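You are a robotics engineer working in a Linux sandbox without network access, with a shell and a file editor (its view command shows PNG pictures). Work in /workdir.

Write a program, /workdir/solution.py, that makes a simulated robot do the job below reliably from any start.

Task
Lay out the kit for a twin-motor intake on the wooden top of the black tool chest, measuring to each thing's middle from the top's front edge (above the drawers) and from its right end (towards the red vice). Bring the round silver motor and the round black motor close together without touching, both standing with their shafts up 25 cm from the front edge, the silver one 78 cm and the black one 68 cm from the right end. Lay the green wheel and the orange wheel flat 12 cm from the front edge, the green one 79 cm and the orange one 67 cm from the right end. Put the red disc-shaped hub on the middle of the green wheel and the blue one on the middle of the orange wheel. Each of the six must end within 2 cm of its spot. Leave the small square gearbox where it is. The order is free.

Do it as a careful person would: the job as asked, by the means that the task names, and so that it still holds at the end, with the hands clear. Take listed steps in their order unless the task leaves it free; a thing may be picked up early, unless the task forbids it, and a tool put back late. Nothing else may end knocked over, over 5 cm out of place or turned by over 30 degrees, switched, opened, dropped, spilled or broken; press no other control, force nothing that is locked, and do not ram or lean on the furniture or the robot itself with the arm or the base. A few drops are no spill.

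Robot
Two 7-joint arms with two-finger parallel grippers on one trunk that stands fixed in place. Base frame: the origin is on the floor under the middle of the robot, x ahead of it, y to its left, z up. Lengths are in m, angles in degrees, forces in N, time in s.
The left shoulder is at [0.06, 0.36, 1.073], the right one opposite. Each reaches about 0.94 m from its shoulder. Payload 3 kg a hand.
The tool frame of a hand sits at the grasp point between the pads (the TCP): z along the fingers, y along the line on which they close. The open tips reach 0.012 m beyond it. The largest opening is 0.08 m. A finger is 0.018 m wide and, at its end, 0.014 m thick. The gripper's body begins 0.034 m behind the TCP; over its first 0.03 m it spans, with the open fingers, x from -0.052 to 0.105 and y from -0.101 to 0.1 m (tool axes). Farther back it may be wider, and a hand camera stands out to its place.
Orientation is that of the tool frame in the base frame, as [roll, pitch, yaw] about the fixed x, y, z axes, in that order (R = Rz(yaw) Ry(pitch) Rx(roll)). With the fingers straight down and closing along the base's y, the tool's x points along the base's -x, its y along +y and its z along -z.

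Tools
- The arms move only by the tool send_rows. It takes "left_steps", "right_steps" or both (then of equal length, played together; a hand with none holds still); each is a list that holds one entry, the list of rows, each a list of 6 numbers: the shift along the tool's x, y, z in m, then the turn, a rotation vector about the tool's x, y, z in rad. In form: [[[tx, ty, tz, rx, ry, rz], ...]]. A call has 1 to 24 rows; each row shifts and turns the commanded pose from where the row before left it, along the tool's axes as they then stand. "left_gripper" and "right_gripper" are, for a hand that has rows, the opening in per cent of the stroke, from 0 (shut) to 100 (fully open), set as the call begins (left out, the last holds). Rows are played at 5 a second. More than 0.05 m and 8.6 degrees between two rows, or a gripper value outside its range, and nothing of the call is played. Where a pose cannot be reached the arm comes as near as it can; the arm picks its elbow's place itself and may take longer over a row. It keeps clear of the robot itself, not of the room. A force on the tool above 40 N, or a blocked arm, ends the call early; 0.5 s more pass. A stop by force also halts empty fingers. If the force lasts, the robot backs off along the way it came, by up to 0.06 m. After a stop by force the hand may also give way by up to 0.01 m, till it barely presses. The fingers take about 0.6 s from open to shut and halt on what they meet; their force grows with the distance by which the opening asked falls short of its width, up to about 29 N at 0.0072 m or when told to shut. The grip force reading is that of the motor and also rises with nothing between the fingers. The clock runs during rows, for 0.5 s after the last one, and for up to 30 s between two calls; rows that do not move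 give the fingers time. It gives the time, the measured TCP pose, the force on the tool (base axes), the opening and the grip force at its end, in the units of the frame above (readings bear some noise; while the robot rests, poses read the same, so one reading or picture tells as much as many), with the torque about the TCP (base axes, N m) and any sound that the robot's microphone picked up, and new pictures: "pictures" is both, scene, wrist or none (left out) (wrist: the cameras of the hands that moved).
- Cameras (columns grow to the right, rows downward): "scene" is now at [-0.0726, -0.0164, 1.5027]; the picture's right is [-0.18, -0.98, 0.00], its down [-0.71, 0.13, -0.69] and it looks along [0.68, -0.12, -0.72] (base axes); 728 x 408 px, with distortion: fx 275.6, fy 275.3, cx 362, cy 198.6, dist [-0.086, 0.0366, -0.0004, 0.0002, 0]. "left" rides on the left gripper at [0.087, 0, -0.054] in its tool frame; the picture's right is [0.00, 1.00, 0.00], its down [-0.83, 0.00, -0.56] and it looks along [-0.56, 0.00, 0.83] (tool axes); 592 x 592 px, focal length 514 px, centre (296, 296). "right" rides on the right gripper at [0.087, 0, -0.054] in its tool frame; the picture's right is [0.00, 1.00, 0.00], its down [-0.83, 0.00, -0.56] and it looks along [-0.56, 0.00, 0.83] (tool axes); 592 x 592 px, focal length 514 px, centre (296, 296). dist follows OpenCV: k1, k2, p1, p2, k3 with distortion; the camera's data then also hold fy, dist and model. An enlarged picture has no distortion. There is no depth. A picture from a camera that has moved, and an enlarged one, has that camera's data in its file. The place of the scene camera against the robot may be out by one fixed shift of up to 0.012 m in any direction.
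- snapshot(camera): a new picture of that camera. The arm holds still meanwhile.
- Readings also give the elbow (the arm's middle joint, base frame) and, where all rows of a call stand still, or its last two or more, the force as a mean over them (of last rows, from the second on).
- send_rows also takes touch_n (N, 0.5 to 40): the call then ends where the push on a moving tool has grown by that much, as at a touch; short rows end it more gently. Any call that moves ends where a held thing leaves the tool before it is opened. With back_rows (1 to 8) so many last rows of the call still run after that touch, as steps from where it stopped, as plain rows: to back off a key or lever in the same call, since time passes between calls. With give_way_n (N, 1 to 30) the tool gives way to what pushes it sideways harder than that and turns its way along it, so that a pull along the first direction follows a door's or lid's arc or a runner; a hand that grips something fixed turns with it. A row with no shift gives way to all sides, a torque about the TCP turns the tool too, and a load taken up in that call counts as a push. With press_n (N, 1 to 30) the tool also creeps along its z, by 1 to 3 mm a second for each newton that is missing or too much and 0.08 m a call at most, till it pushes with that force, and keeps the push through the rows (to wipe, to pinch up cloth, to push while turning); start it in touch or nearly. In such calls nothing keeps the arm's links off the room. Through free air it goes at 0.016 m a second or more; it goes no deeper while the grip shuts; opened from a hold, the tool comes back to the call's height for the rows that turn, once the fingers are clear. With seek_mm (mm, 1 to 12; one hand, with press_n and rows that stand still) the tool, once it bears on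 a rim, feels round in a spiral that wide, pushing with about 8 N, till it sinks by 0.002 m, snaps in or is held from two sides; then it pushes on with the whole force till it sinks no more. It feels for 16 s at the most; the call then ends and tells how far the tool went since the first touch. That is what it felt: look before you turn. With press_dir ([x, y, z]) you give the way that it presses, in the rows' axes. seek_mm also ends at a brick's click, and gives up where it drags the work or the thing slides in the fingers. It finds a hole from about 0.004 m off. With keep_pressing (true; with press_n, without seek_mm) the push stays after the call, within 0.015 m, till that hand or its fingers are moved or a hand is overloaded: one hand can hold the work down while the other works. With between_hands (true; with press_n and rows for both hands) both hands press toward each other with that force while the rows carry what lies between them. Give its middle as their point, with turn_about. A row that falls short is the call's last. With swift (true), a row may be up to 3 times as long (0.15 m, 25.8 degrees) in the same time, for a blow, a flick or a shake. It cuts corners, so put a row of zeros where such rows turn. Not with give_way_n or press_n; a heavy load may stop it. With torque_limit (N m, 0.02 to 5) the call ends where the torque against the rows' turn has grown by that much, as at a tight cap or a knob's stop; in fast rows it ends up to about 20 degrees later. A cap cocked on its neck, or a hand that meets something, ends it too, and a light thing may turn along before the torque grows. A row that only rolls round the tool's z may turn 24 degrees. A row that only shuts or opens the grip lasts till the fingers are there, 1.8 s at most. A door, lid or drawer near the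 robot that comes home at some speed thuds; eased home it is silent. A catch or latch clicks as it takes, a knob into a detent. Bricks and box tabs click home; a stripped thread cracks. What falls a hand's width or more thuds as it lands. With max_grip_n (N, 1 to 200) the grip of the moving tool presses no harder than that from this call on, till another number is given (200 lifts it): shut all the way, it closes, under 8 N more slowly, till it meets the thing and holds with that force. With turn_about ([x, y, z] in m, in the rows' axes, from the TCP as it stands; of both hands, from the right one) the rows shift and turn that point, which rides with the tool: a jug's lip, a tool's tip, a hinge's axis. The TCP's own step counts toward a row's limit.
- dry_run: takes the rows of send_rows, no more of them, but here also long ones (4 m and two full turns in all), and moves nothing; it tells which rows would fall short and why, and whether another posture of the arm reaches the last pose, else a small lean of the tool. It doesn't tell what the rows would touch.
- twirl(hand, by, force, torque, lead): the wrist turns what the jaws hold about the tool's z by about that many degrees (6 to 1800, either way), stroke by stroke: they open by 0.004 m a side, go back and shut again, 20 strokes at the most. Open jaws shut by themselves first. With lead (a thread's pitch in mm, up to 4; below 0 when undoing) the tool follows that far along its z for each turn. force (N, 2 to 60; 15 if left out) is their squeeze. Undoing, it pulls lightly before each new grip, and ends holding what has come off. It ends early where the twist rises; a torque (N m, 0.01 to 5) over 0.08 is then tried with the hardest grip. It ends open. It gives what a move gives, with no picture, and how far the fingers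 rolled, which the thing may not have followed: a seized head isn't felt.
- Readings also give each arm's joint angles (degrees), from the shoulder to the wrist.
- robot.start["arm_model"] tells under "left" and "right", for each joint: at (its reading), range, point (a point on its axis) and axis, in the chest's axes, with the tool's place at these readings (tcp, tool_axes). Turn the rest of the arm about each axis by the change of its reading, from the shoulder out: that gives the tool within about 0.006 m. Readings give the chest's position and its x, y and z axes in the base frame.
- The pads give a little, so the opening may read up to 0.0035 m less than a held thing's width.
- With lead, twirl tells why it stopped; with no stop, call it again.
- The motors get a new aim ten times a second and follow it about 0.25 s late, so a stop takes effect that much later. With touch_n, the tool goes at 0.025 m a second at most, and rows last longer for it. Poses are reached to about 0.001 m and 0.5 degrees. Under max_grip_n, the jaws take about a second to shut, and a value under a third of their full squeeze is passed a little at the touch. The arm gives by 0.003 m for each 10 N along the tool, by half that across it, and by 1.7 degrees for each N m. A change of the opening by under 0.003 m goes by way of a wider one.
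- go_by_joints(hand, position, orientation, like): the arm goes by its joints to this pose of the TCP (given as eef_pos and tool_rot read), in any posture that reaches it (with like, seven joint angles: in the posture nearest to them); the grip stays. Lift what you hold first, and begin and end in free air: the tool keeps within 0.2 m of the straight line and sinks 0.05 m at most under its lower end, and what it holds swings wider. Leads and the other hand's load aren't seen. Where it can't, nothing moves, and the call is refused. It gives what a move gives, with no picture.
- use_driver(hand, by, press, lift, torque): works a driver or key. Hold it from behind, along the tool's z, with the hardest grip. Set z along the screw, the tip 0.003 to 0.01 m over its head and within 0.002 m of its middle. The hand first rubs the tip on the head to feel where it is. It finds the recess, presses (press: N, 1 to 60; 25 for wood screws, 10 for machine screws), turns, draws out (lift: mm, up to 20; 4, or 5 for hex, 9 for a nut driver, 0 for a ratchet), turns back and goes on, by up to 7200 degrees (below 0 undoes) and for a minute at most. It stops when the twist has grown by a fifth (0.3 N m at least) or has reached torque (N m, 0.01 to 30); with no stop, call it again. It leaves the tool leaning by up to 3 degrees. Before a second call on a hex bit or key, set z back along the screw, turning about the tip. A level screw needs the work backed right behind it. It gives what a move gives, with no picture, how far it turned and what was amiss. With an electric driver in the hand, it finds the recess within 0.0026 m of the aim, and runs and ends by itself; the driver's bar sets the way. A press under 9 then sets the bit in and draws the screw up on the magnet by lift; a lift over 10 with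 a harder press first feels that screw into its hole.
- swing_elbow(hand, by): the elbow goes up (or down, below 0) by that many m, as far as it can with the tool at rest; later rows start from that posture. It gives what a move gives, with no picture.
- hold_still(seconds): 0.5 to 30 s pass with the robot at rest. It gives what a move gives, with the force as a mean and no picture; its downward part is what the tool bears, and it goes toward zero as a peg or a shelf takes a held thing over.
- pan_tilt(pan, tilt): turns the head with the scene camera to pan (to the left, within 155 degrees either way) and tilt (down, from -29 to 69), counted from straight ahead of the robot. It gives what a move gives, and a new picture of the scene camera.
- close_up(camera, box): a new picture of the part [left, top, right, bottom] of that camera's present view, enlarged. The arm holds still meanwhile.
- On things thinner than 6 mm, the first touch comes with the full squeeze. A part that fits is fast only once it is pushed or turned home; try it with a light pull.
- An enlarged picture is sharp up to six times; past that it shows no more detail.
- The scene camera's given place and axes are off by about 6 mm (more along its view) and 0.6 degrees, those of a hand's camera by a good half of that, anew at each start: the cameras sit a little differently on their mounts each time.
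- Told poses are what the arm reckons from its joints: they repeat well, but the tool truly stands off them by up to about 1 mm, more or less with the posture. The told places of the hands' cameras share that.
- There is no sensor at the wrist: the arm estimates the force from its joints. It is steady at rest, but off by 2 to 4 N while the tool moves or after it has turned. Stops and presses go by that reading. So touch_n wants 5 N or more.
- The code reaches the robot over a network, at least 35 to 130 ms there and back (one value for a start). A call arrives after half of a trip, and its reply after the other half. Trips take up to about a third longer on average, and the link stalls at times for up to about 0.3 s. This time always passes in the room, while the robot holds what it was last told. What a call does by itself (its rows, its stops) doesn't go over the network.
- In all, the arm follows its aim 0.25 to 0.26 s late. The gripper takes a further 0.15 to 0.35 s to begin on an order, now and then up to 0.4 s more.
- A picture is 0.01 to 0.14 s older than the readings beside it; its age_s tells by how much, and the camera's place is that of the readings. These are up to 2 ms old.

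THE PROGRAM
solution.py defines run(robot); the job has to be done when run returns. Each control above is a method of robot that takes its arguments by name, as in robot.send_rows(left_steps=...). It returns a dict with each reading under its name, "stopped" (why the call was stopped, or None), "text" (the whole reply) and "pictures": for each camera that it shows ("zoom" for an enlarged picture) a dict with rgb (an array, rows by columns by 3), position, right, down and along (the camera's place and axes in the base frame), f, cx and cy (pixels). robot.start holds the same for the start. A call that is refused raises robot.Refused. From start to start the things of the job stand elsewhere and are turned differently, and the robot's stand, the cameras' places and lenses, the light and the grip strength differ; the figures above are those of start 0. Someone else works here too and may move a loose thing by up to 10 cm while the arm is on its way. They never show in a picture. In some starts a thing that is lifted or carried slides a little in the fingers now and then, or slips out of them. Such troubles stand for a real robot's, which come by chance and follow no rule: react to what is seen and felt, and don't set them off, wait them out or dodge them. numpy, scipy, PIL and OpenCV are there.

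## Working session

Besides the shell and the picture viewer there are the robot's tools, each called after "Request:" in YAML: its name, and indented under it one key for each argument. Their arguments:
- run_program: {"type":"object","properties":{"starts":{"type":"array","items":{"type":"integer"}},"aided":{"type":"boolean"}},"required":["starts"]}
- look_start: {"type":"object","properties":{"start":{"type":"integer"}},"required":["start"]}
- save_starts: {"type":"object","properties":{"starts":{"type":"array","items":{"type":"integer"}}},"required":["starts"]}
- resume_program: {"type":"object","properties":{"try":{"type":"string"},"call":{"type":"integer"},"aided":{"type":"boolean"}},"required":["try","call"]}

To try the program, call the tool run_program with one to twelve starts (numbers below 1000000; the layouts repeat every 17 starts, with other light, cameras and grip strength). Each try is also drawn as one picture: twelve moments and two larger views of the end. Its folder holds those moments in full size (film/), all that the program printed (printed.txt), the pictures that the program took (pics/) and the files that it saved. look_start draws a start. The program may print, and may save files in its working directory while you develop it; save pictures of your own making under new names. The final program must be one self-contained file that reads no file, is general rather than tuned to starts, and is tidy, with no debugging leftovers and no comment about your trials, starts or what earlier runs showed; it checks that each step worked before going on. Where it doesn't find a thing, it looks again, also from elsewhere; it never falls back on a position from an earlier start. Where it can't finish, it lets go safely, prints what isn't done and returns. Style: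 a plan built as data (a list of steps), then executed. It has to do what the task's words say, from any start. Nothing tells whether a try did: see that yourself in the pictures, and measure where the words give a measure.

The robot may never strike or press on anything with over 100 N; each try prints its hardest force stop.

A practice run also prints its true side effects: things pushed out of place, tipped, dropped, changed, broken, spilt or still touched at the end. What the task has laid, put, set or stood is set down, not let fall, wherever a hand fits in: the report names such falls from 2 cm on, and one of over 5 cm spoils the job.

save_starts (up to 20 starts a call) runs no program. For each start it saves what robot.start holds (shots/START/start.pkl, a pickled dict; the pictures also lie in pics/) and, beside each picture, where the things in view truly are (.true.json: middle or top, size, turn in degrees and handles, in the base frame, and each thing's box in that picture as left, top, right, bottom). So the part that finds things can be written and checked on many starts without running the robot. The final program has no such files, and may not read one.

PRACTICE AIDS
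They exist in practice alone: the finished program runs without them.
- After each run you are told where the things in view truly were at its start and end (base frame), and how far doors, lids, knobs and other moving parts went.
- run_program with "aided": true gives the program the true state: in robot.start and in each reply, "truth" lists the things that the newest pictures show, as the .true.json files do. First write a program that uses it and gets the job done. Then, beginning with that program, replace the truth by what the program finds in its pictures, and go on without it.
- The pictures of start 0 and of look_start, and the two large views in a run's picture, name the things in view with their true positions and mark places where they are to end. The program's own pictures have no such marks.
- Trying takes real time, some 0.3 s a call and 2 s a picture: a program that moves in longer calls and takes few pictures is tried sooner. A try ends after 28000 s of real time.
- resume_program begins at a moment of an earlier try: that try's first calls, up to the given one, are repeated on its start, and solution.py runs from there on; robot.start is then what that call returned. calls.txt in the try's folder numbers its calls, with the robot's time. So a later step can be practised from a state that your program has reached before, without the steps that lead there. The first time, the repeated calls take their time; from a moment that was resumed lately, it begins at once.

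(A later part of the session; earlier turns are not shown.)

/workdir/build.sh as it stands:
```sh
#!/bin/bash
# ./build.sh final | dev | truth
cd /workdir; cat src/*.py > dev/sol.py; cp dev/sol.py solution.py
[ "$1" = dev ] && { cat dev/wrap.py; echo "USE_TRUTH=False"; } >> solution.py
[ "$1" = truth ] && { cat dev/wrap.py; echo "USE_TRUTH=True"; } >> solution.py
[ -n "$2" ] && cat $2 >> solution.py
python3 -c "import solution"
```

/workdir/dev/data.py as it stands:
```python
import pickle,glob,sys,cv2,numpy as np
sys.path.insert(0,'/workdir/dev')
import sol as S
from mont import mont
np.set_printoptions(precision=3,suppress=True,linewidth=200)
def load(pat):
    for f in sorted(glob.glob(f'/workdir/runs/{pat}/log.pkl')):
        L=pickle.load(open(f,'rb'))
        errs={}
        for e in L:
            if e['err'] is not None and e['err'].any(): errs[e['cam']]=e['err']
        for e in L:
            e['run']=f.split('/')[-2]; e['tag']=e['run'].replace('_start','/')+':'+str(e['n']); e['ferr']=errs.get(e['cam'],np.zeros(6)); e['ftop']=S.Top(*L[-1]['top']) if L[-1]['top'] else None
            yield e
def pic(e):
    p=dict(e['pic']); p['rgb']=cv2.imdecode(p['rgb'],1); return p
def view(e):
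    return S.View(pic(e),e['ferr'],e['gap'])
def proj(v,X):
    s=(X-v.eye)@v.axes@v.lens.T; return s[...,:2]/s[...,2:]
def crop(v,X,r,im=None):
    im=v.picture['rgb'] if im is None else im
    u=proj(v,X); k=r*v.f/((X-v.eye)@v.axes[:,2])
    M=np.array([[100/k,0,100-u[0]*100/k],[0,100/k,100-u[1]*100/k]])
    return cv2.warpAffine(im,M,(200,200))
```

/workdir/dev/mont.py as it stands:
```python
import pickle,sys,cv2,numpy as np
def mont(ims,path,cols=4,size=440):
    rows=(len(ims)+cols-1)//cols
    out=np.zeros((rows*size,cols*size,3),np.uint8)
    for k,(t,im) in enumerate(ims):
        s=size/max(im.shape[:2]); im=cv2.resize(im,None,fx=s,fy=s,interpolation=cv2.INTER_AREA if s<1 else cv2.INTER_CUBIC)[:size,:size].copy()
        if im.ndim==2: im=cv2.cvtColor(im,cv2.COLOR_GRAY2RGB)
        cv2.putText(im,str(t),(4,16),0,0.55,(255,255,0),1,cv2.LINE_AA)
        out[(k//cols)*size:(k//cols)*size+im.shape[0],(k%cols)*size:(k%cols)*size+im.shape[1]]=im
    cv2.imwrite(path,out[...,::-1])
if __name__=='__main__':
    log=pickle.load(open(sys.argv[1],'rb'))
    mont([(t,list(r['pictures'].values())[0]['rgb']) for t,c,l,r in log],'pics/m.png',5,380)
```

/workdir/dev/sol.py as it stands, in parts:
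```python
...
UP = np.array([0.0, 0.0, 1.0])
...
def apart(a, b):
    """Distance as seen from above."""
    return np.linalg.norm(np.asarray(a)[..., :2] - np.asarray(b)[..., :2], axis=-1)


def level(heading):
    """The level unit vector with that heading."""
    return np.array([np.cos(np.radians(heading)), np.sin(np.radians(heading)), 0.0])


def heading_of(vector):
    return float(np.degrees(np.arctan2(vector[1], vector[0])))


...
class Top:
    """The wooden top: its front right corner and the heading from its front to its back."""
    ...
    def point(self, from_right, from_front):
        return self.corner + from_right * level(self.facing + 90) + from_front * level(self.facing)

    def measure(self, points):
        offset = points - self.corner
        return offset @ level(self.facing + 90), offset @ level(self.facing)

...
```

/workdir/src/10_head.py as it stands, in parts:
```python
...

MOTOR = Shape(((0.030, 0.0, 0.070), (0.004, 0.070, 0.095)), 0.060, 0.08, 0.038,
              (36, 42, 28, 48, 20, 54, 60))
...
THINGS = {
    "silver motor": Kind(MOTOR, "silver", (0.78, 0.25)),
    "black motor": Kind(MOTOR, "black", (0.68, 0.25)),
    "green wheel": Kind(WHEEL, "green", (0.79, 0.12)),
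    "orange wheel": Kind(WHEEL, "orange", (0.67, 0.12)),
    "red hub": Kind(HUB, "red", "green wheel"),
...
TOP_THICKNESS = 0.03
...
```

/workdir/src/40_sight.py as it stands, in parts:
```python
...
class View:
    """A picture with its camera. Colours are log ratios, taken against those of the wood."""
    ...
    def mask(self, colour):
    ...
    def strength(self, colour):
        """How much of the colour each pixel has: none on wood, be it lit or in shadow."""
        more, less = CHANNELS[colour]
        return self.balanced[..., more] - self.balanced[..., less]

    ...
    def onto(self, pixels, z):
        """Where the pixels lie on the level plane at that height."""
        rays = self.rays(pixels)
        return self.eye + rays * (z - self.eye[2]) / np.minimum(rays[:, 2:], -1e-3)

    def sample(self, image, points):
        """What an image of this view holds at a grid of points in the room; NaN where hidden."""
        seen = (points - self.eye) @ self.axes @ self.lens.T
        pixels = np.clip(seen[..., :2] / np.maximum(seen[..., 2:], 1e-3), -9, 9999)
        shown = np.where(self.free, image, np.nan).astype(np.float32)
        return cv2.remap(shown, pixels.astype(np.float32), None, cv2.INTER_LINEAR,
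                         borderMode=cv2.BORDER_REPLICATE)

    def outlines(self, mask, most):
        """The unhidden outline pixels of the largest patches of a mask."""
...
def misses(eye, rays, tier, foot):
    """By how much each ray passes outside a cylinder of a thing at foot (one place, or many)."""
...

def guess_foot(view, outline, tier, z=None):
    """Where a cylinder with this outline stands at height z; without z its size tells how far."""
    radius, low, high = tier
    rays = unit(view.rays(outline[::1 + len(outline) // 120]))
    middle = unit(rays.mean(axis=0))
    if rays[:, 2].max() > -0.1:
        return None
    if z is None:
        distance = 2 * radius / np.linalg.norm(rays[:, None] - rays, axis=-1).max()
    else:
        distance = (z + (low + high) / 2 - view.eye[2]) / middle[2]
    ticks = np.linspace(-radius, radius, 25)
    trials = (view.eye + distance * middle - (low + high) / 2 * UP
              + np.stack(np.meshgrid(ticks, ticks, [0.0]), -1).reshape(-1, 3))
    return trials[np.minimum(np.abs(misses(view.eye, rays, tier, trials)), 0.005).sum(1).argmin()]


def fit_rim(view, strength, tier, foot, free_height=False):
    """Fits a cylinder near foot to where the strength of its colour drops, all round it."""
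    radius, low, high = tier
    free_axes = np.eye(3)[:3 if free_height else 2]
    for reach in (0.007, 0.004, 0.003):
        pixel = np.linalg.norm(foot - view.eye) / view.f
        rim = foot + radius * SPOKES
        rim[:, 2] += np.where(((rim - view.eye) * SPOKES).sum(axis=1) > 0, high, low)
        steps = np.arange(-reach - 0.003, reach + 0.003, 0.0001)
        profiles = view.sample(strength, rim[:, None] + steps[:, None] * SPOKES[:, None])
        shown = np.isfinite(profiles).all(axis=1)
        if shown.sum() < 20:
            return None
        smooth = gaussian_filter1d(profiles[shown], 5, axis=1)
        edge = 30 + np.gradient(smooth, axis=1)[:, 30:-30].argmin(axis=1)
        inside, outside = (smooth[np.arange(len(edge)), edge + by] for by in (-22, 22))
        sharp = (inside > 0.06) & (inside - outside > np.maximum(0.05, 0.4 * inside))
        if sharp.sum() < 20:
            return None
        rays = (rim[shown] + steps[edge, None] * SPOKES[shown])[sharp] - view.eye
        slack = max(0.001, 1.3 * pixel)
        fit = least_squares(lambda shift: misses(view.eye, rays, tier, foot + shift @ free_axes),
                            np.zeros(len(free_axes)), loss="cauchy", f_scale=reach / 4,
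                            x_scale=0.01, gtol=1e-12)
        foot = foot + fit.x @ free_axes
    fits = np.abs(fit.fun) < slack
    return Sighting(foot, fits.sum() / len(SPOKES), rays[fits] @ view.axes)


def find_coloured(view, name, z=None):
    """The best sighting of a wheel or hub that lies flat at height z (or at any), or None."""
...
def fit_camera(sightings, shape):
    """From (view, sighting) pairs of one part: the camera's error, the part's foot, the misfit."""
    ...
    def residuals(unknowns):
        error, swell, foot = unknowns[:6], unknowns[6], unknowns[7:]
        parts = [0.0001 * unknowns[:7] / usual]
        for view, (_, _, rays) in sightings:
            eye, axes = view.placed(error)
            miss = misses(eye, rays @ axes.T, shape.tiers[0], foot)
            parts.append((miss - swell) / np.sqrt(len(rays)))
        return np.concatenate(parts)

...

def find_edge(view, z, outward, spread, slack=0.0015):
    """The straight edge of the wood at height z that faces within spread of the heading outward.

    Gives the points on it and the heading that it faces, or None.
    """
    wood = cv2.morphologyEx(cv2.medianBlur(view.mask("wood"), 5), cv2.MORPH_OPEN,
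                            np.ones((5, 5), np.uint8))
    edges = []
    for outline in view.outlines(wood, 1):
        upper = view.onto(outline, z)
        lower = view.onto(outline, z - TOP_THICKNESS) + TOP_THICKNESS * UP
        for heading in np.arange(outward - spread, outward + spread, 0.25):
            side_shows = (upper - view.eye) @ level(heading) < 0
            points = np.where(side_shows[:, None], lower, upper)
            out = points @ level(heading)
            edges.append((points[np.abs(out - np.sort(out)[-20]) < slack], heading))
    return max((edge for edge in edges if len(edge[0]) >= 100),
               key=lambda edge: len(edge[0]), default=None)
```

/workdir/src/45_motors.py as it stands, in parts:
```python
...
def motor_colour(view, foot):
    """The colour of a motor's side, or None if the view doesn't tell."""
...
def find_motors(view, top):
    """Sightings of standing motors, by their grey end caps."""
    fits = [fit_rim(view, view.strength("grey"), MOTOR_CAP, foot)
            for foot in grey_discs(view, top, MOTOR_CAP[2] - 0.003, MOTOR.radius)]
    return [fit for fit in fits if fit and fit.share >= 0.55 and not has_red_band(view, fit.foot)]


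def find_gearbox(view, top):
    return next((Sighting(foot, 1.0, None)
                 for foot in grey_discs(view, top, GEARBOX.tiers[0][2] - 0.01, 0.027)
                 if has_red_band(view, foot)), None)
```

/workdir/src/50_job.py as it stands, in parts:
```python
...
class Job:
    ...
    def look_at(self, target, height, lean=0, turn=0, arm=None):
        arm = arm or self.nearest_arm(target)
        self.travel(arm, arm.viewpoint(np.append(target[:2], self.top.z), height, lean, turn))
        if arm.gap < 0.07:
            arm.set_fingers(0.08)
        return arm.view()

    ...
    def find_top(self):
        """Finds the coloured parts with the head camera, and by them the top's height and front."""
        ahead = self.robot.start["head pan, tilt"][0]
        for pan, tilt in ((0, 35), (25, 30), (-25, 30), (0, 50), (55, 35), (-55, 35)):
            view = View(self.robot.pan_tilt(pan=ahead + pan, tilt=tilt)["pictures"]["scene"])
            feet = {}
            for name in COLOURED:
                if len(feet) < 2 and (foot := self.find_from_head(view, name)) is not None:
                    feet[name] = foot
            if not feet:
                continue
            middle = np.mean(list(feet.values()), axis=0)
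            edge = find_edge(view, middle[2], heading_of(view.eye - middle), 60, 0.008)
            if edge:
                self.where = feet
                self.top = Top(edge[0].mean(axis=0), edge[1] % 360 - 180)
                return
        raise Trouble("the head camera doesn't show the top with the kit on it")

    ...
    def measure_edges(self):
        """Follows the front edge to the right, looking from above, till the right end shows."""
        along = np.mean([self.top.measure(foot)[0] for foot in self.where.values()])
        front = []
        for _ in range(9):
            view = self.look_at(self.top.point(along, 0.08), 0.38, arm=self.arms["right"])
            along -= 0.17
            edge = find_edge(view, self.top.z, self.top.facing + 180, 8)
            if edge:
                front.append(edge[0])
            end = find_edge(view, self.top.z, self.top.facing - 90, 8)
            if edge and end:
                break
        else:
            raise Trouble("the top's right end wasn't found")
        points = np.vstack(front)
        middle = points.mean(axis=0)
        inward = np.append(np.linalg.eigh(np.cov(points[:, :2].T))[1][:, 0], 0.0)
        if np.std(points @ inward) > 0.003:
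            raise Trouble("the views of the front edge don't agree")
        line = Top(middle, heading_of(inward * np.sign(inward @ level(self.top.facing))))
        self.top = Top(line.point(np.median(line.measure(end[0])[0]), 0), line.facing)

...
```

```bash
cd /workdir && sed -i 's/^MOTOR = Shape(((0.030, 0.0, 0.070), (0.004, 0.070, 0.095))/MOTOR = Shape(((0.030, 0.0, 0.066), (0.004, 0.066, 0.095))/; s/^MOTOR_CAP = .*/MOTOR_CAP = (0.0298, 0.062, 0.065)/' src/10_head.py && ./build.sh truth && nproc && cat > dev/val1.py <<'EOF'
import sys; sys.path.insert(0,'/workdir/dev')
from data import *
from multiprocessing import Pool
import time
def one(run):
    out=[]
    for e in load(run):
        if e['cam'] not in('left','right') or 'calibrate' in e['chain']: continue
        v=view(e); top=e['ftop']; T=e['truth']
        for n in S.COLOURED:
            z=top.z+(0.025 if T[n][2]>1.01 else 0)
            g=S.find_coloured(v,n,z)
            sh=S.THINGS[n].shape
            vis=np.isfinite(v.sample(v.light,(T[n][:3]+sh.tiers[0][2]*S.UP+(sh.radius+.006)*S.SPOKES)[None])).mean()
            out.append((e['tag'],e['chain'],n,vis,None if g is None else g.share,None if g is None else (g.foot-T[n][:3])[:2]*1000))
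    return out
if __name__=='__main__':
    runs=[r.split('/')[-1] for p in sys.argv[1:] for r in sorted(glob.glob('/workdir/runs/'+p))]
    with Pool(4) as p: R=sum(p.map(one,runs),[])
    pickle.dump(R,open('/tmp/val1.pkl','wb'))
    for n in S.COLOURED:
        r=[x for x in R if x[2]==n]
        full=[x for x in r if x[3]>0.99]
        sh=np.array([x[4] or 0 for x in full]); er=np.array([np.linalg.norm(x[5]) for x in r if x[4]])
        print(n,len(full),'share pct',np.percentile(sh,[0,2,5,10,50]),'err',np.percentile(er,[50,90,99,100]))
        for x in r:
            if (x[3]>0.99 and (x[4] or 0)<0.75) or (x[4] and np.linalg.norm(x[5])>3.5): print('   ',x[0],x[1][:40],round(x[3],2),x[4] and round(x[4],2),x[5])
EOF
time python3 dev/val1.py '008*' '009*'
```

```text
2
green wheel 182 share pct [0.    0.71  0.822 0.844 0.967] err [1.405 2.171 2.759 2.867]
    008/0:49 view<look_at<locate<lay 1.0 0.69 [0.637 1.343]
    009/29:50 view<look_at<locate<lay 1.0 0.67 [-0.343 -0.972]
    009/34:48 view<look_at<locate<lay 1.0 0.72 [-0.666  1.076]
    009/5:52 view<look_at<locate<lay 1.0 None None
    009/63:50 view<look_at<locate<lay 1.0 0.67 [0.086 1.139]
orange wheel 173 share pct [0.9   0.944 0.944 0.978 1.   ] err [0.997 1.934 2.598 3.163]
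red hub 152 share pct [0.    0.01  0.544 0.623 0.867] err [1.457 2.858 3.702 3.9  ]
    008/0:138 view<look_at<locate<lay 1.0 0.57 [1.458 0.774]
    008/0:162 view<look_at<inspect 1.0 0.59 [1.57  1.857]
    009/29:158 view<look_at<inspect 1.0 0.54 [-0.075 -0.67 ]
    009/29:188 view<look_at<inspect 1.0 0.53 [ 0.072 -0.451]
    009/34:135 view<look_at<locate<lay 1.0 0.7 [-0.54   1.663]
    009/34:147 view<look_at<inspect 1.0 0.69 [-0.678  2.292]
    009/34:149 view<look_at<inspect 1.0 0.68 [-1.903  2.681]
    009/34:161 view<look_at<inspect 1.0 0.68 [-0.826  2.254]
    009/34:163 view<look_at<inspect 1.0 0.63 [-1.771  2.675]
    009/34:175 view<look_at<inspect 1.0 0.68 [-0.542  2.32 ]
    009/34:177 view<look_at<inspect 1.0 0.64 [-1.912  2.732]
    009/34:189 view<look_at<inspect 1.0 0.7 [-0.619  2.385]
    009/34:191 view<look_at<inspect 1.0 0.62 [-1.66   2.611]
    009/43:163 view<look_at<locate<lay 1.0 0.62 [-0.928  1.79 ]
    009/43:168 view<look_at<locate<lay<lay 1.0 0.71 [-0.181 -0.299]
    009/43:172 view<look_at<locate<lay<lay 1.0 0.68 [-0.063 -0.531]
    009/43:176 view<look_at<locate<lay<lay 1.0 0.71 [ 0.06  -0.623]
    009/43:179 view<look_at<inspect 1.0 0.68 [-0.897  2.346]
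    009/43:181 view<look_at<inspect 1.0 0.79 [-2.774  2.742]
    009/43:186 view<look_at<locate<lay<lay 1.0 0.71 [-0.157 -0.472]
    009/43:190 view<look_at<locate<lay<lay 1.0 0.69 [-0.161 -0.556]
    009/43:194 view<look_at<locate<lay<lay 1.0 0.7 [-0.379 -0.699]
    009/43:197 view<look_at<inspect 1.0 0.69 [-1.009  2.692]
    009/43:199 view<look_at<inspect 1.0 0.8 [-2.693  2.453]
    009/43:204 view<look_at<locate<lay<lay 1.0 0.71 [ 0.027 -0.421]
    009/43:208 view<look_at<locate<lay<lay 1.0 0.69 [ 0.057 -0.361]
    009/43:212 view<look_at<locate<lay<lay 1.0 0.69 [-0.176 -0.713]
    009/43:215 view<look_at<inspect 1.0 0.64 [-1.313  2.628]
    009/43:217 view<look_at<inspect 1.0 0.82 [-2.67   2.508]
    009/43:222 view<look_at<locate<lay<lay 1.0 0.7 [-0.117 -0.526]
    009/43:226 view<look_at<locate<lay<lay 1.0 0.7 [ 0.133 -0.49 ]
    009/43:230 view<look_at<locate<lay<lay 1.0 0.71 [-0.212 -0.664]
    009/43:233 view<look_at<inspect 1.0 0.72 [-0.859  2.549]
    009/43:235 view<look_at<inspect 1.0 0.81 [-2.788  2.536]
    009/59:141 view<look_at<locate<lay<lay 1.0 None None
    009/59:150 view<look_at<inspect 1.0 0.51 [-1.262 -1.1  ]
    009/59:155 view<look_at<locate<lay<lay 1.0 None None
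    009/59:164 view<look_at<inspect 1.0 0.54 [-0.97  -1.474]
    009/59:169 view<look_at<locate<lay<lay 1.0 None None
    009/59:178 view<look_at<inspect 1.0 0.56 [-1.039 -1.09 ]
    009/59:183 view<look_at<locate<lay<lay 1.0 None None
    009/59:192 view<look_at<inspect 1.0 0.54 [-0.658 -1.604]
    009/6:160 view<look_at<locate<lay 1.0 0.54 [-1.214  0.652]
    009/6:185 view<look_at<inspect 1.0 0.67 [-1.054  1.741]
    009/6:187 view<look_at<inspect 1.0 0.68 [-2.498  2.447]
    009/66:138 view<look_at<locate<lay 1.0 0.67 [ 1.058 -0.028]
    009/66:162 view<look_at<inspect 1.0 0.61 [0.875 1.485]
blue hub 113 share pct [0.722 0.828 0.898 0.958 1.   ] err [0.887 1.999 3.151 3.873]
    009/66:37 view<look_at<measure_edges<measure_edges 1.0 0.72 [0.83  1.482]
    009/66:46 view<look_at<sweep<survey 0.88 0.58 [ 2.92  -2.544]
real	0m37.118s
user	1m7.745s
sys	0m2.493s
```

```bash
cd /workdir && cat > dev/show.py <<'EOF'
import sys; sys.path.insert(0,'/workdir/dev')
from data import *
# usage: show.py name tag tag ...
ims=[]
items=[a.split('@') for a in sys.argv[1:]]
cache={}
for n,tag in items:
    n=[k for k in S.THINGS if k.startswith(n)][0]
    run=tag.split(':')[0].replace('/','_start')
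    if run not in cache: cache={run:list(load(run))}
    e=[e for e in cache[run] if e['tag']==tag][0]
    v=view(e); X=e['truth'][n][:3]+S.THINGS[n].shape.tiers[0][2]*S.UP
    c=S.THINGS[n].colour; c=c if c in S.CHANNELS else 'grey'
    st=np.clip(v.strength(c)*150+100,0,255).astype(np.uint8)
    a=crop(v,X,0.055); cv2.putText(a,tag,(2,12),0,.4,(255,255,255))
    ims+= [a,crop(v,X,0.055,np.dstack([st]*3))]
mont(ims,'/tmp/s.png',6,200)
EOF
cat dev/mont.py; python3 dev/show.py red@008/0:138 red@009/29:158 red@009/34:135 red@009/43:163 red@009/59:141 red@009/6:160 green@009/5:52 green@009/63:50 green@008/0:49
```

```text
import pickle,sys,cv2,numpy as np
def mont(ims,path,cols=4,size=440):
    rows=(len(ims)+cols-1)//cols
    out=np.zeros((rows*size,cols*size,3),np.uint8)
    for k,(t,im) in enumerate(ims):
        s=size/max(im.shape[:2]); im=cv2.resize(im,None,fx=s,fy=s,interpolation=cv2.INTER_AREA if s<1 else cv2.INTER_CUBIC)[:size,:size].copy()
        if im.ndim==2: im=cv2.cvtColor(im,cv2.COLOR_GRAY2RGB)
        cv2.putText(im,str(t),(4,16),0,0.55,(255,255,0),1,cv2.LINE_AA)
        out[(k//cols)*size:(k//cols)*size+im.shape[0],(k%cols)*size:(k%cols)*size+im.shape[1]]=im
    cv2.imwrite(path,out[...,::-1])
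if __name__=='__main__':
    log=pickle.load(open(sys.argv[1],'rb'))
    mont([(t,list(r['pictures'].values())[0]['rgb']) for t,c,l,r in log],'pics/m.png',5,380)Traceback (most recent call last):
  File "/workdir/dev/show.py", line 17, in <module>
    mont(ims,'/tmp/s.png',6,200)
    ~~~~^^^^^^^^^^^^^^^^^^^^^^^^
  File "/workdir/dev/mont.py", line 5, in mont
    for k,(t,im) in enumerate(ims):
          ^^^^^^
ValueError: too many values to unpack (expected 2)
```

View /tmp/s.png

```text
The path /tmp/s.png does not exist. Please provide a valid path.
```

```bash
cd /workdir && python3 - <<'EOF'
s=open('dev/show.py').read()
s=s.replace("a=crop(v,X,0.055); cv2.putText(a,tag,(2,12),0,.4,(255,255,255))","a=crop(v,X,0.055)").replace("ims+= [a,crop(v,X,0.055,np.dstack([st]*3))]","ims+= [(tag,a),('',crop(v,X,0.055,np.dstack([st]*3)))]")
open('dev/show.py','w').write(s)
EOF
python3 dev/show.py red@008/0:138 red@009/29:158 red@009/34:135 red@009/43:163 red@009/59:141 red@009/6:160 green@009/5:52 green@009/63:50 green@008/0:49
```

```text
(no output)
```

View /tmp/s.png

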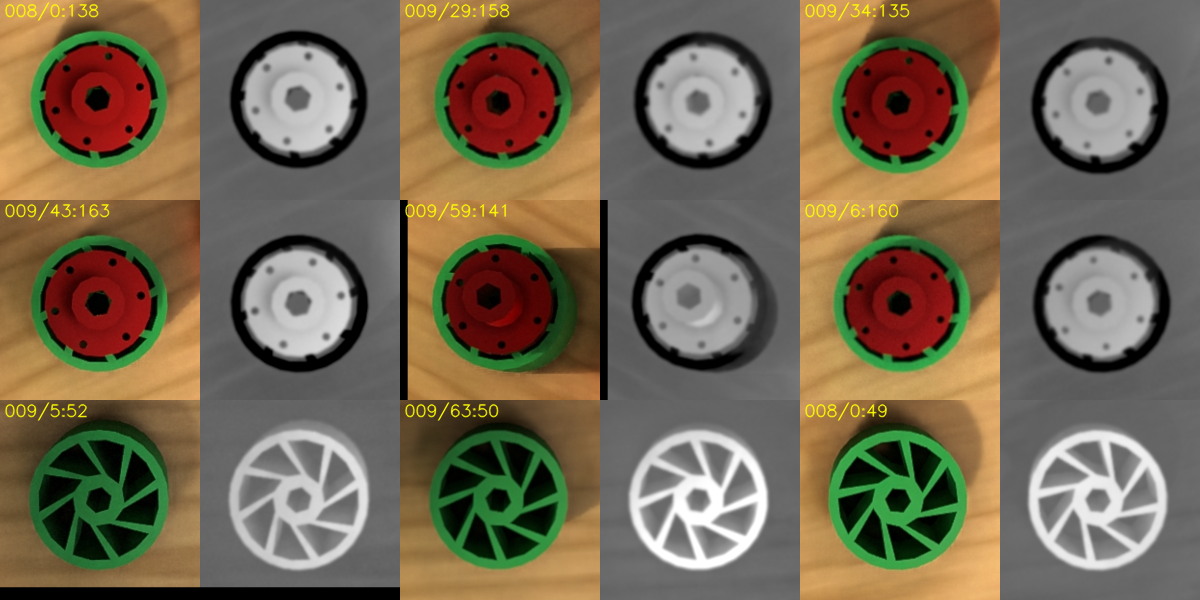

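```bash
cd /workdir && python3 - <<'EOF'
s=open('src/40_sight.py').read()
s=s.replace("return self.balanced[..., more] - self.balanced[..., less]","return np.maximum(self.balanced[..., more] - self.balanced[..., less], 0)")
s=s.replace('''def guess_foot(''','''def edge_misses(eye, rays, tier, foot):
    """By how much each ray misses the cylinder's outline or its upper rim, whichever is nearer."""
    radius, _, high = tier
    outline, rim = misses(eye, rays, tier, foot), misses(eye, rays, (radius, high, high), foot)
    return np.where(np.abs(rim) < np.abs(outline), rim, outline)


def guess_foot(''')
s=s.replace('''        fit = least_squares(lambda shift: misses(view.eye, rays, tier, foot + shift @ free_axes),
                            np.zeros(len(free_axes)), loss="cauchy", f_scale=reach / 4,
                            x_scale=0.01, gtol=1e-12)''','''        fit = least_squares(
            lambda shift: edge_misses(view.eye, rays, tier, foot + shift @ free_axes),
            np.zeros(len(free_axes)), loss="cauchy", f_scale=reach / 4, x_scale=0.01, gtol=1e-12)''')
s=s.replace("miss = misses(eye, rays @ axes.T, shape.tiers[0], foot)","miss = edge_misses(eye, rays @ axes.T, shape.tiers[0], foot)")
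open('src/40_sight.py','w').write(s)
EOF
./build.sh truth; sed -i 's/Pool(4)/Pool(2)/' dev/val1.py; python3 dev/val1.py '008*' '009*'
```

```text
green wheel 182 share pct [0.844 0.889 0.933 0.946 1.   ] err [1.449 2.129 2.627 2.966]
orange wheel 173 share pct [0.933 0.944 0.967 0.989 1.   ] err [0.995 1.934 2.594 3.172]
red hub 152 share pct [0.911 0.911 0.944 0.956 1.   ] err [1.413 2.334 3.025 3.11 ]
blue hub 113 share pct [0.811 0.916 1.    1.    1.   ] err [0.735 1.706 2.667 2.886]
```

```bash
cd /workdir && cat > dev/val2.py <<'EOF'
import sys; sys.path.insert(0,'/workdir/dev')
from data import *
from multiprocessing import Pool
def one(run):
    E=list(load(run)); out=[run]
    for e in E:
        if e['cam']=='zoom':
            v=S.View(pic(e)); 
            for n in S.COLOURED:
                g=S.find_coloured(v,n)
                if g: out.append(f"z{e['n']} {n[:3]} {g.share:.2f} {np.round((g.foot-e['truth'][n][:3])*1000).astype(int)}")
        if e['cam']=='scene':
            v=S.View(pic(e)); mid=e['truth']['green wheel'][:3]
            ed=S.find_edge(v,0.995,S.heading_of(v.eye-mid),60,0.008)
            out.append(f"edge {ed and (len(ed[0]),round(ed[1]%360-180-e['ftop'].facing,1),round(e['ftop'].measure(ed[0].mean(0))[1]*1000))}")
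    for cam in ('left','right'):
        C=[e for e in E if e['cam']==cam and 'calibrate' in e['chain']][-6:]
        best=None
        for n in S.COLOURED:
            ss=[(v,S.find_coloured(v,n)) for v in [S.View(pic(e),np.zeros(6),e['gap']) for e in C]]
            ss=[s for s in ss if s[1]]
            if len(ss)>=5:
                er,foot,mis=S.fit_camera(ss,S.THINGS[n].shape)
                out.append(f"\n    {cam} {n} {len(ss)} minshare {min(s[1].share for s in ss):.2f} z0 {ss[0][1].foot[2]:.3f} foot {np.round((foot-C[-1]['truth'][n][:3])*1000,1)} mis {mis*1000:.2f}")
    return ' | '.join(out)
if __name__=='__main__':
    runs=[r.split('/')[-1] for p in sys.argv[1:] for r in sorted(glob.glob('/workdir/runs/'+p))]
    with Pool(2) as p: print('\n'.join(p.map(one,runs)))
EOF
python3 dev/val2.py '008*' '009*' | sed 's/np.float64//g'
```

```text
008_start0 | edge (114, (-2.7), -32) | z3 gre 1.00 [ 2 13 -8] | z3 red 0.76 [-4 12 -3] | z4 ora 1.00 [  3  10 -10] | z4 blu 0.81 [ 3 10 -9] | 
    left green wheel 6 minshare 0.98 z0 0.989 foot [1.1 1.  0.9] mis 0.18 | 
    right orange wheel 6 minshare 1.00 z0 0.990 foot [0.3 0.1 1.1] mis 0.17
008_start10 | edge (474, (0.3), 1) | z2 gre 1.00 [ 3 -9 -6] | z2 red 0.89 [-1 -7 -3] | z3 ora 1.00 [  2 -11  -6] | z3 blu 0.94 [  2 -11  -6] | 
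    left green wheel 6 minshare 1.00 z0 0.996 foot [-0.1 -0.7  1.7] mis 0.13 | 
    right orange wheel 6 minshare 1.00 z0 0.995 foot [-0.1  0.1  0.7] mis 0.14 | 
    right blue hub 5 minshare 0.60 z0 0.994 foot [-0.  -0.1  1.1] mis 0.12
009_start1 | edge (538, (0.8), -9) | z2 gre 1.00 [-4  5 -4] | z2 ora 0.72 [-4  5 -3] | z3 gre 0.79 [-4  5 -4] | z3 ora 1.00 [-4  5 -2] | 
    left green wheel 6 minshare 0.99 z0 0.995 foot [ 0.6 -1.   0.3] mis 0.17 | 
    right orange wheel 6 minshare 1.00 z0 0.995 foot [0.7 0.8 1.5] mis 0.20
009_start16 | edge (465, (0.7), -12) | z2 gre 1.00 [-10   6  -1] | z2 red 0.87 [-14   4   1] | z3 ora 1.00 [-8  3  0] | 
    left green wheel 6 minshare 0.97 z0 0.992 foot [-0.9  0.4  0.9] mis 0.18 | 
    right orange wheel 6 minshare 0.98 z0 1.006 foot [ 0.1 -0.   0.3] mis 0.19
009_start29 | edge (516, (0.6), -1) | z2 gre 1.00 [-1  1 -3] | z2 red 0.88 [-6 -2  1] | z3 ora 1.00 [ 0 -2  2] | z3 blu 0.61 [ 6 -6 -2] | 
    left green wheel 6 minshare 0.99 z0 0.993 foot [ 0.2 -1.3  1. ] mis 0.18 | 
    right orange wheel 6 minshare 1.00 z0 0.994 foot [-0.1  0.1  0.6] mis 0.16 | 
    right blue hub 5 minshare 0.50 z0 0.995 foot [-0.2 -0.1  0.8] mis 0.20
009_start3 | edge (475, (0.2), 2) | z2 gre 1.00 [10  7 -4] | z2 red 0.60 [-3  2  5] | z3 ora 1.00 [10  5 -2] | z3 blu 0.84 [18 -2 -7] | 
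    left green wheel 6 minshare 0.99 z0 0.994 foot [-0.1  0.7  0.3] mis 0.24 | 
    right orange wheel 6 minshare 1.00 z0 1.000 foot [ 0.2 -0.7  0.3] mis 0.20
009_start31 | edge (137, (-3.4), -40) | z3 gre 1.00 [  9  10 -21] | z3 red 0.86 [  2   8 -15] | z4 ora 1.00 [  8   7 -22] | 
    left green wheel 6 minshare 0.99 z0 0.993 foot [0.1 2.3 0.2] mis 0.14 | 
    left red hub 5 minshare 0.72 z0 0.991 foot [-0.   1.6  0.9] mis 0.28 | 
    right orange wheel 6 minshare 0.99 z0 0.997 foot [ 0.1  0.4 -0.2] mis 0.16
009_start34 | edge (547, (-0.2), -4) | z2 gre 1.00 [-4 -9  4] | z3 ora 1.00 [-10  -9   6] | 
    left green wheel 6 minshare 0.96 z0 0.990 foot [-0.2  1.1  1. ] mis 0.19 | 
    right orange wheel 6 minshare 1.00 z0 0.998 foot [ 0.3 -0.2  0.1] mis 0.16
009_start43 | edge (503, (0.7), -9) | z2 gre 1.00 [ 1  6 -9] | z3 ora 1.00 [ 1  4 -5] | z3 blu 0.77 [ 11   0 -12] | 
    left green wheel 6 minshare 0.99 z0 0.995 foot [-1.1  1.5  0.4] mis 0.16 | 
    right orange wheel 6 minshare 1.00 z0 0.990 foot [-0.1 -0.7  0.5] mis 0.18 | 
    right blue hub 5 minshare 0.93 z0 0.986 foot [ 0.6 -0.8  0.7] mis 0.15
009_start5 | edge (596, (-0.4), 6) | z2 gre 1.00 [-3  5  9] | z3 ora 1.00 [-3  6  7] | 
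    left green wheel 6 minshare 0.99 z0 0.999 foot [1.3 1.  1.1] mis 0.17 | 
    right orange wheel 6 minshare 1.00 z0 0.993 foot [-0.3  0.7  0.1] mis 0.16
009_start59 | edge (538, (-0.6), -3) | z2 gre 1.00 [ 7 -9 -1] | z2 red 0.87 [ 4 -9  2] | z3 ora 1.00 [  1 -11  -1] | z3 blu 0.50 [  8 -15  -7] | 
    left green wheel 6 minshare 0.99 z0 0.997 foot [-0.6 -1.8 -0. ] mis 0.41 | 
    right orange wheel 6 minshare 1.00 z0 0.991 foot [-0.1 -0.2  1.4] mis 0.22
009_start6 | edge (485, (0.2), -15) | z2 gre 1.00 [-5 13 -8] | z2 red 0.79 [-9 12 -5] | z3 ora 1.00 [-4 10 -8] | z3 blu 0.57 [-17  15   3] | 
    left green wheel 6 minshare 0.97 z0 0.994 foot [-1.   1.   1.2] mis 0.21 | 
    right orange wheel 6 minshare 0.99 z0 0.998 foot [0.2 0.5 0.6] mis 0.19
009_start63 | edge (470, (0.2), 7) | z2 gre 1.00 [9 5 1] | z2 red 0.88 [6 3 3] | z3 ora 1.00 [12  4  0] | z3 blu 0.79 [ 25  -2 -10] | 
    left green wheel 6 minshare 0.98 z0 0.997 foot [ 0.7  0.8 -0. ] mis 0.21 | 
    right orange wheel 6 minshare 1.00 z0 0.993 foot [0.3 0.3 0.2] mis 0.15
009_start66 | edge (567, (-0.7), 10) | z2 gre 1.00 [15 -8  1] | z3 ora 1.00 [11 -9  1] | z3 blu 0.82 [ 33 -13 -12] | 
    left green wheel 6 minshare 0.99 z0 0.988 foot [ 1.5 -0.2  1.5] mis 0.18 | 
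    right orange wheel 6 minshare 0.99 z0 0.991 foot [-0.2 -0.6  0.1] mis 0.23
```

```bash
cd /workdir && cat > /tmp/a.py <<'EOF'
import sys; sys.path.insert(0,'/workdir/dev')
from data import *
ims=[]
for r in ('008_start0','009_start31','009_start1'):
    e=next(load(r)); v=S.View(pic(e))
    wood = cv2.morphologyEx(cv2.medianBlur(v.mask("wood"), 5), cv2.MORPH_OPEN,np.ones((5, 5), np.uint8))
    ims.append(np.hstack([v.picture['rgb'],np.dstack([wood*255]*3)]))
cv2.imwrite('/tmp/s.png',np.vstack(ims)[...,::-1])
EOF
python3 /tmp/a.py
```

```text
(no output)
```

View /tmp/s.png

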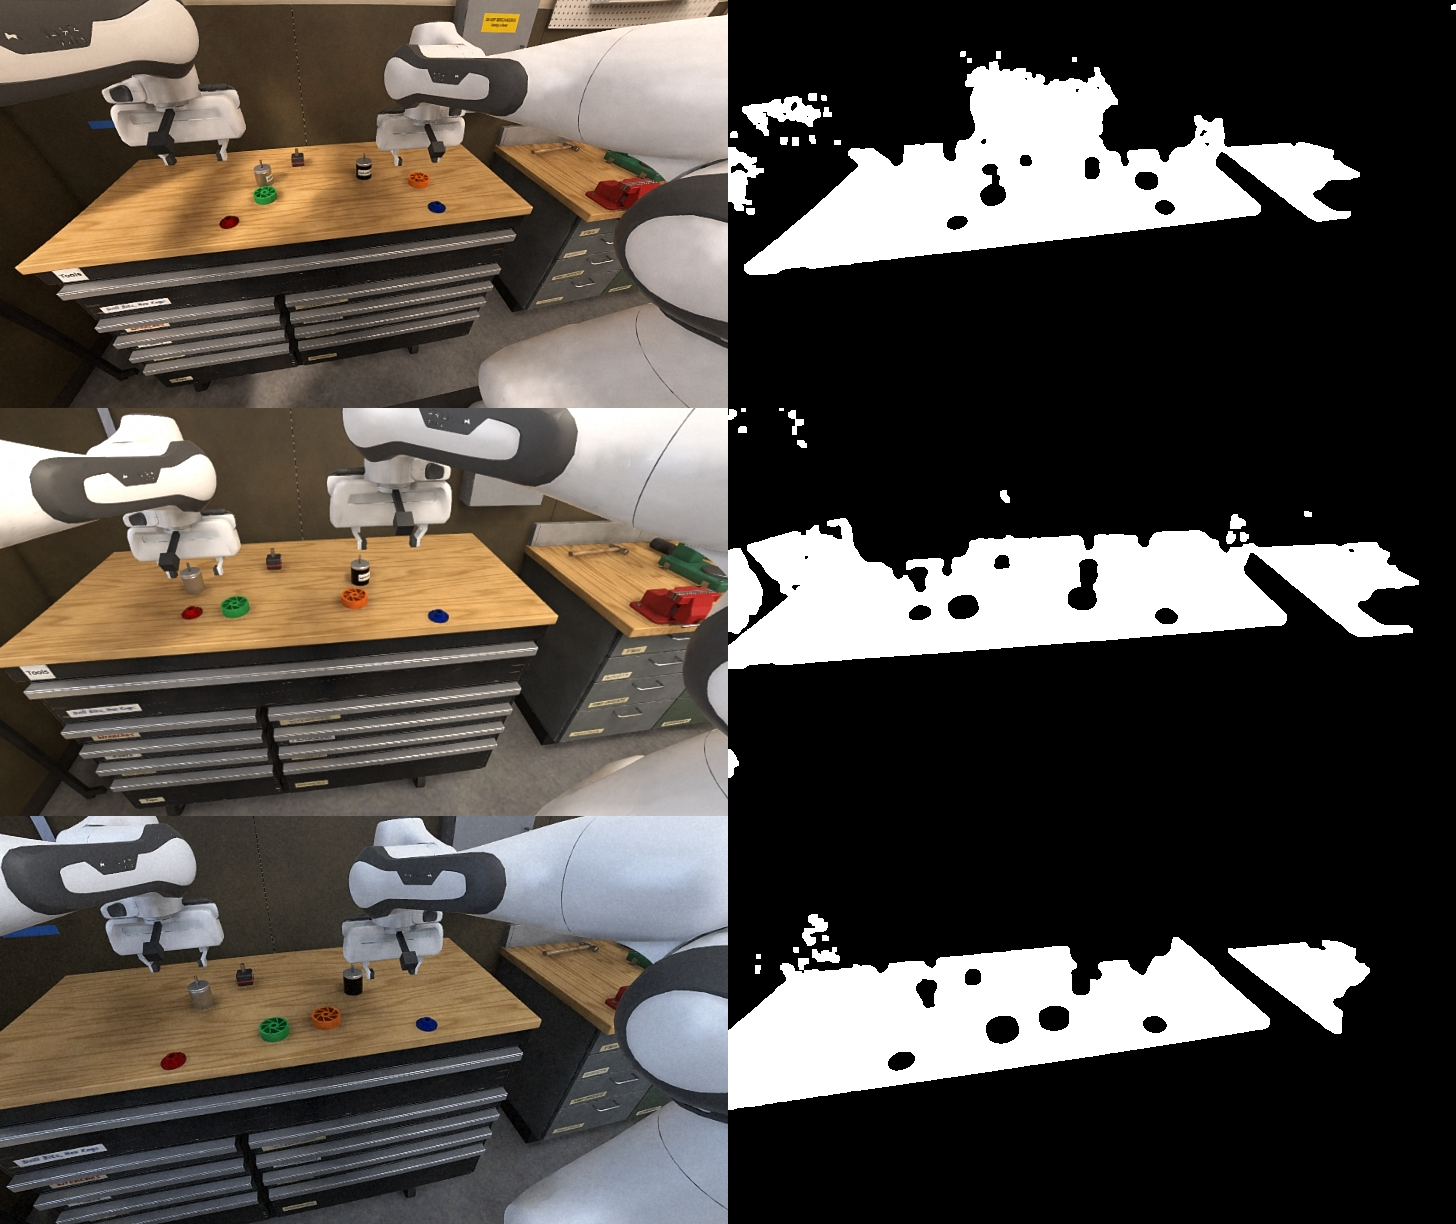

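```bash
cd /workdir && python3 - <<'EOF'
s=open('src/40_sight.py').read()
i=s.index('def find_edge')
s=s[:i]+'''def find_edge(view, near, outward, spread, slack=0.0015):
    """The straight edge of the wood, near a point on it, that faces within spread of outward.

    Gives the points on it and the heading that it faces, or None.
    """
    wood = cv2.morphologyEx(cv2.medianBlur(view.mask("wood"), 5), cv2.MORPH_OPEN,
                            np.ones((5, 5), np.uint8))
    edges = []
    for outline in view.outlines(wood, 1):
        outline = outline[apart(view.onto(outline, near[2]), near) < 0.5]
        if len(outline) < 100:
            continue
        upper = view.onto(outline, near[2])
        lower = view.onto(outline, near[2] - TOP_THICKNESS) + TOP_THICKNESS * UP
        for heading in np.arange(outward - spread, outward + spread, 0.25):
            side_shows = (upper - view.eye) @ level(heading) < 0
            points = np.where(side_shows[:, None], lower, upper)
            out = points @ level(heading)
            edges.append((points[np.abs(out - np.sort(out)[-20]) < slack], heading))
    return max((edge for edge in edges if len(edge[0]) >= 100),
               key=lambda edge: len(edge[0]), default=None)


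'''
open('src/40_sight.py','w').write(s)
s=open('src/50_job.py').read()
s=s.replace("find_edge(view, middle[2], heading_of","find_edge(view, middle, heading_of")
s=s.replace('''            view = self.look_at(self.top.point(along, 0.08), 0.38, arm=self.arms["right"])
''','''            target = self.top.point(along, 0.08)
            view = self.look_at(target, 0.38, arm=self.arms["right"])
''').replace("find_edge(view, self.top.z,","find_edge(view, target,")
open('src/50_job.py','w').write(s)
EOF
./build.sh truth; ls shots/0 shots/0/pics; python3 -c "
import json;print(json.load(open('shots/10/pics/000_scene.true.json')))" | head -c 1500
```

```text
shots/0:
pics
start.pkl

shots/0/pics:
000_left.json
000_left.png
000_left.true.json
000_right.json
000_right.png
000_right.true.json
000_scene.json
000_scene.png
000_scene.true.json
{'time_s': 0.0, 'things': [{'name': 'motor', 'centre': [0.838, -0.316, 1.042], 'size': [0.06, 0.06, 0.095], 'yaw': -56.0, 'tilt': 0, 'foot_top_z': [0.995, 1.09], 'box': [325, 199, 345, 230]}, {'name': 'tool chest top', 'top': [0.651, -0.551, 0.995], 'size': [1.4, 0.54], 'yaw': -135.0}, {'name': 'motor', 'centre': [0.478, -0.684, 1.042], 'size': [0.06, 0.06, 0.095], 'yaw': 87.0, 'tilt': 0, 'foot_top_z': [0.995, 1.09], 'box': [488, 229, 514, 265]}, {'name': 'intake wheel', 'centre': [0.683, -0.287, 1.007], 'size': [0.076, 0.076, 0.025], 'yaw': -111.0, 'tilt': 0, 'foot_top_z': [0.995, 1.02], 'box': [330, 238, 356, 260]}, {'name': 'intake wheel', 'centre': [0.315, -0.633, 1.007], 'size': [0.076, 0.076, 0.025], 'yaw': -32.0, 'tilt': 0, 'foot_top_z': [0.995, 1.02], 'box': [514, 281, 551, 312]}, {'name': 'wheel hub', 'centre': [0.651, -0.173, 1.004], 'size': [0.058, 0.058, 0.018], 'yaw': 107.0, 'tilt': 0, 'foot_top_z': [0.995, 1.013], 'box': [297, 259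, 319, 274]}, {'name': 'wheel hub', 'centre': [0.356, -0.521, 1.004], 'size': [0.058, 0.058, 0.018], 'yaw': -130.0, 'tilt': 0, 'foot_top_z': [0.995, 1.013], 'box': [471, 292, 496, 312]}]}
```

```bash
cd /workdir && cat > /tmp/a.py <<'EOF'
import sys,json; sys.path.insert(0,'/workdir/dev')
from data import *
R=[]
for d in sorted(glob.glob('shots/*'),key=lambda d:int(d.split('/')[1])):
    st=pickle.load(open(d+'/start.pkl','rb')); T=json.load(open(d+'/pics/000_scene.true.json'))['things']
    v=S.View(st['pictures']['scene'])
    t=[t for t in T if 'top' in t][0]; f=t['yaw']+90
    top=S.Top(np.array(t['top'])-0.31*S.level(f)-0.74*S.level(f+90),f)
    mid=np.mean([x['centre'] for x in T if x['name']=='intake wheel'],0); mid[2]=.995
    ed=S.find_edge(v,mid,S.heading_of(v.eye-mid),60,0.008)
    R.append((d[6:],)+((len(ed[0]),round(float(ed[1]%360-180-f),1),round(top.measure(ed[0].mean(0))[1]*1000)) if ed else (0,0,0)))
A=np.array([r[1:] for r in R]); print(A.min(0),np.median(A,0),A.max(0)); print([r for r in R if r[1]<200 or abs(r[2])>2 or abs(r[3])>25])
EOF
python3 /tmp/a.py
cat > dev/val3.py <<'EOF'
import sys; sys.path.insert(0,'/workdir/dev')
from data import *
from multiprocessing import Pool
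def one(run):
    out=[];fp=[];gb=[]
    for e in load(run):
        if e['cam'] not in('left','right'): continue
        v=view(e); top=e['ftop']; T=e['truth']
        M=S.find_motors(v,top); used=set()
        for n in ('silver motor','black motor'):
            vis=np.isfinite(v.sample(v.light,(T[n][:3]+0.065*S.UP+(.036)*S.SPOKES)[None])).mean()
            g=[(i,m) for i,m in enumerate(M) if S.apart(m.foot,T[n])<0.02]
            if g: used.add(g[0][0]); g=g[0][1]
            lean=np.degrees(np.arctan2(S.apart(T[n],v.eye),v.eye[2]-top.z))
            out.append((e['tag'],e['chain'],n,vis,g.share if g else None,(g.foot-T[n][:3])[:2]*1000 if g else None,S.motor_colour(v,g.foot) if g else None,lean))
        fp+=[(e['tag'],e['chain'],m.foot,m.share,min((S.apart(m.foot,T[n]),n) for n in T)) for i,m in enumerate(M) if i not in used]
        g=S.find_gearbox(v,top)
        vis=np.isfinite(v.sample(v.light,(T['gearbox'][:3]+0.04*S.UP+(.036)*S.SPOKES)[None])).mean() if 'gearbox' in T else 0
        gb.append((e['tag'],e['chain'],vis,None if g is None else S.apart(g.foot,T['gearbox'])*1000 if 'gearbox' in T else 999))
    return out,fp,gb
if __name__=='__main__':
    runs=[r.split('/')[-1] for p in sys.argv[1:] for r in sorted(glob.glob('/workdir/runs/'+p))]
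    with Pool(2) as p: Z=p.map(one,runs)
    R,F,G=(sum([z[k] for z in Z],[]) for k in range(3))
    for n in ('silver motor','black motor'):
        r=[x for x in R if x[2]==n]
        full=[x for x in r if x[3]>0.99]
        sh=np.array([x[4] or 0 for x in full]); er=np.array([np.linalg.norm(x[5]) for x in r if x[4]])
        print(n,len(full),'share pct',np.percentile(sh,[0,2,5,10,50]),'err',np.percentile(er,[50,90,99,100]),{c:sum(x[6]==c for x in r if x[4]) for c in ('silver','black',None)})
        bad=[x for x in r if (x[3]>0.99 and (x[4] or 0)<0.75) or (x[4] and np.linalg.norm(x[5])>4.5) or x[6] not in (None,n.split()[0]) or (x[4] and x[6] is None and x[7]>22 and x[3]>.99)]
        for x in bad[:25]: print('   ',x[0],x[1][5:40],'vis',round(x[3],2),x[4] and round(x[4],2),x[5],x[6],'lean',round(x[7]))
    print('false',len(F))
    for f in F[:20]: print('   ',f)
    er=[g[3] for g in G if g[3] is not None]
    print('gearbox',len([g for g in G if g[2]>.99]),len(er),np.percentile(er,[50,90,100]))
    bad=[g for g in G if (g[2]>.99 and g[3] is None) or (g[3] or 0)>15]; print(len(bad))
    for g in bad[:25]: print('   ',g[0],g[1][5:40],round(g[2],2),g[3])
EOF
time python3 dev/val3.py '008*' '009*' | sed 's/np.float64//g'
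```

```text
[300.   -1.2 -21. ] [365.5  -0.1  -4.5] [445.    1.2  22. ]
[]
silver motor 155 share pct [0.744 0.756 0.774 0.856 0.967] err [1.839 2.74  3.45  4.138] {'silver': 89, 'black': 0, None: 90}
    009/1:46 look_at<sweep<survey vis 1.0 0.74 [ 0.046 -0.796] silver lean 30
    009/43:46 look_at<sweep<survey vis 1.0 0.74 [-2.742  1.716] silver lean 26
black motor 137 share pct [0.789 0.833 0.889 0.922 1.   ] err [1.179 2.228 2.796 2.899] {'silver': 15, 'black': 104, None: 92}
    008/0:162 look_at<inspect vis 1.0 1.0 [0.093 0.981] silver lean 20
    009/34:114 look_at<locate<lay vis 0.62 0.61 [0.385 0.186] silver lean 24
    009/34:138 look_at<locate<lay<lay vis 0.6 0.58 [0.571 0.157] silver lean 24
    009/34:147 look_at<inspect vis 1.0 1.0 [-0.562  2.08 ] silver lean 20
    009/34:152 look_at<locate<lay<lay vis 0.59 0.58 [0.707 0.164] silver lean 24
    009/34:161 look_at<inspect vis 1.0 1.0 [-0.681  1.848] silver lean 20
    009/34:166 look_at<locate<lay<lay vis 0.58 0.57 [0.654 0.122] silver lean 24
    009/34:175 look_at<inspect vis 1.0 1.0 [-0.479  1.976] silver lean 20
    009/34:180 look_at<locate<lay<lay vis 0.59 0.58 [-0.749  0.279] silver lean 24
    009/34:189 look_at<inspect vis 1.0 1.0 [-0.547  2.007] silver lean 20
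    009/59:150 look_at<inspect vis 1.0 1.0 [-2.624 -1.232] silver lean 19
    009/59:164 look_at<inspect vis 1.0 1.0 [-2.248 -1.561] silver lean 19
    009/59:178 look_at<inspect vis 1.0 0.99 [-2.31  -1.183] silver lean 20
    009/59:192 look_at<inspect vis 1.0 0.99 [-1.948 -1.743] silver lean 19
    009/6:185 look_at<inspect vis 1.0 1.0 [-1.294  0.73 ] silver lean 20
false 2
    ('009/43:43', 'view<look_at<sweep<survey', array([0.946, 0.077, 0.995]), (0.5777777777777777), ((0.03618060680774367), 'gearbox'))
    ('009/6:43', 'view<look_at<sweep<survey', array([0.905, 0.127, 0.996]), (0.5666666666666667), ((0.03973324519119827), 'gearbox'))
gearbox 37 86 [  8.254  13.039 539.329]
2
    009/5:93 look_at<locate<approach<carry<lay 0.0 470.68976102957777
    009/66:125 approach<carry<lay 0.0 539.3285375898197
real	1m43.737s
user	3m1.432s
sys	0m5.107s
```

```bash
cd /workdir && python3 dev/show.py black@008/0:162 black@009/34:114 black@009/34:147 black@009/59:150 black@009/6:185 gear@009/6:43 silver@009/1:46 silver@009/43:46 gear@009/43:43; cat > /tmp/a.py <<'EOF'
import sys; sys.path.insert(0,'/workdir/dev')
from data import *
ims=[]
for r,n in (('009_start5',93),('009_start66',125)):
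    e=[e for e in load(r) if e['n']==n][0]; v=view(e); g=S.find_gearbox(v,e['ftop']); im=v.picture['rgb'].copy()
    cv2.circle(im,tuple(proj(v,g.foot+.036*S.UP).astype(int)),8,(255,255,0),2); ims.append((e['tag'],im))
mont(ims,'/tmp/t.png',2,400)
EOF
python3 /tmp/a.py
```

```text
(no output)
```

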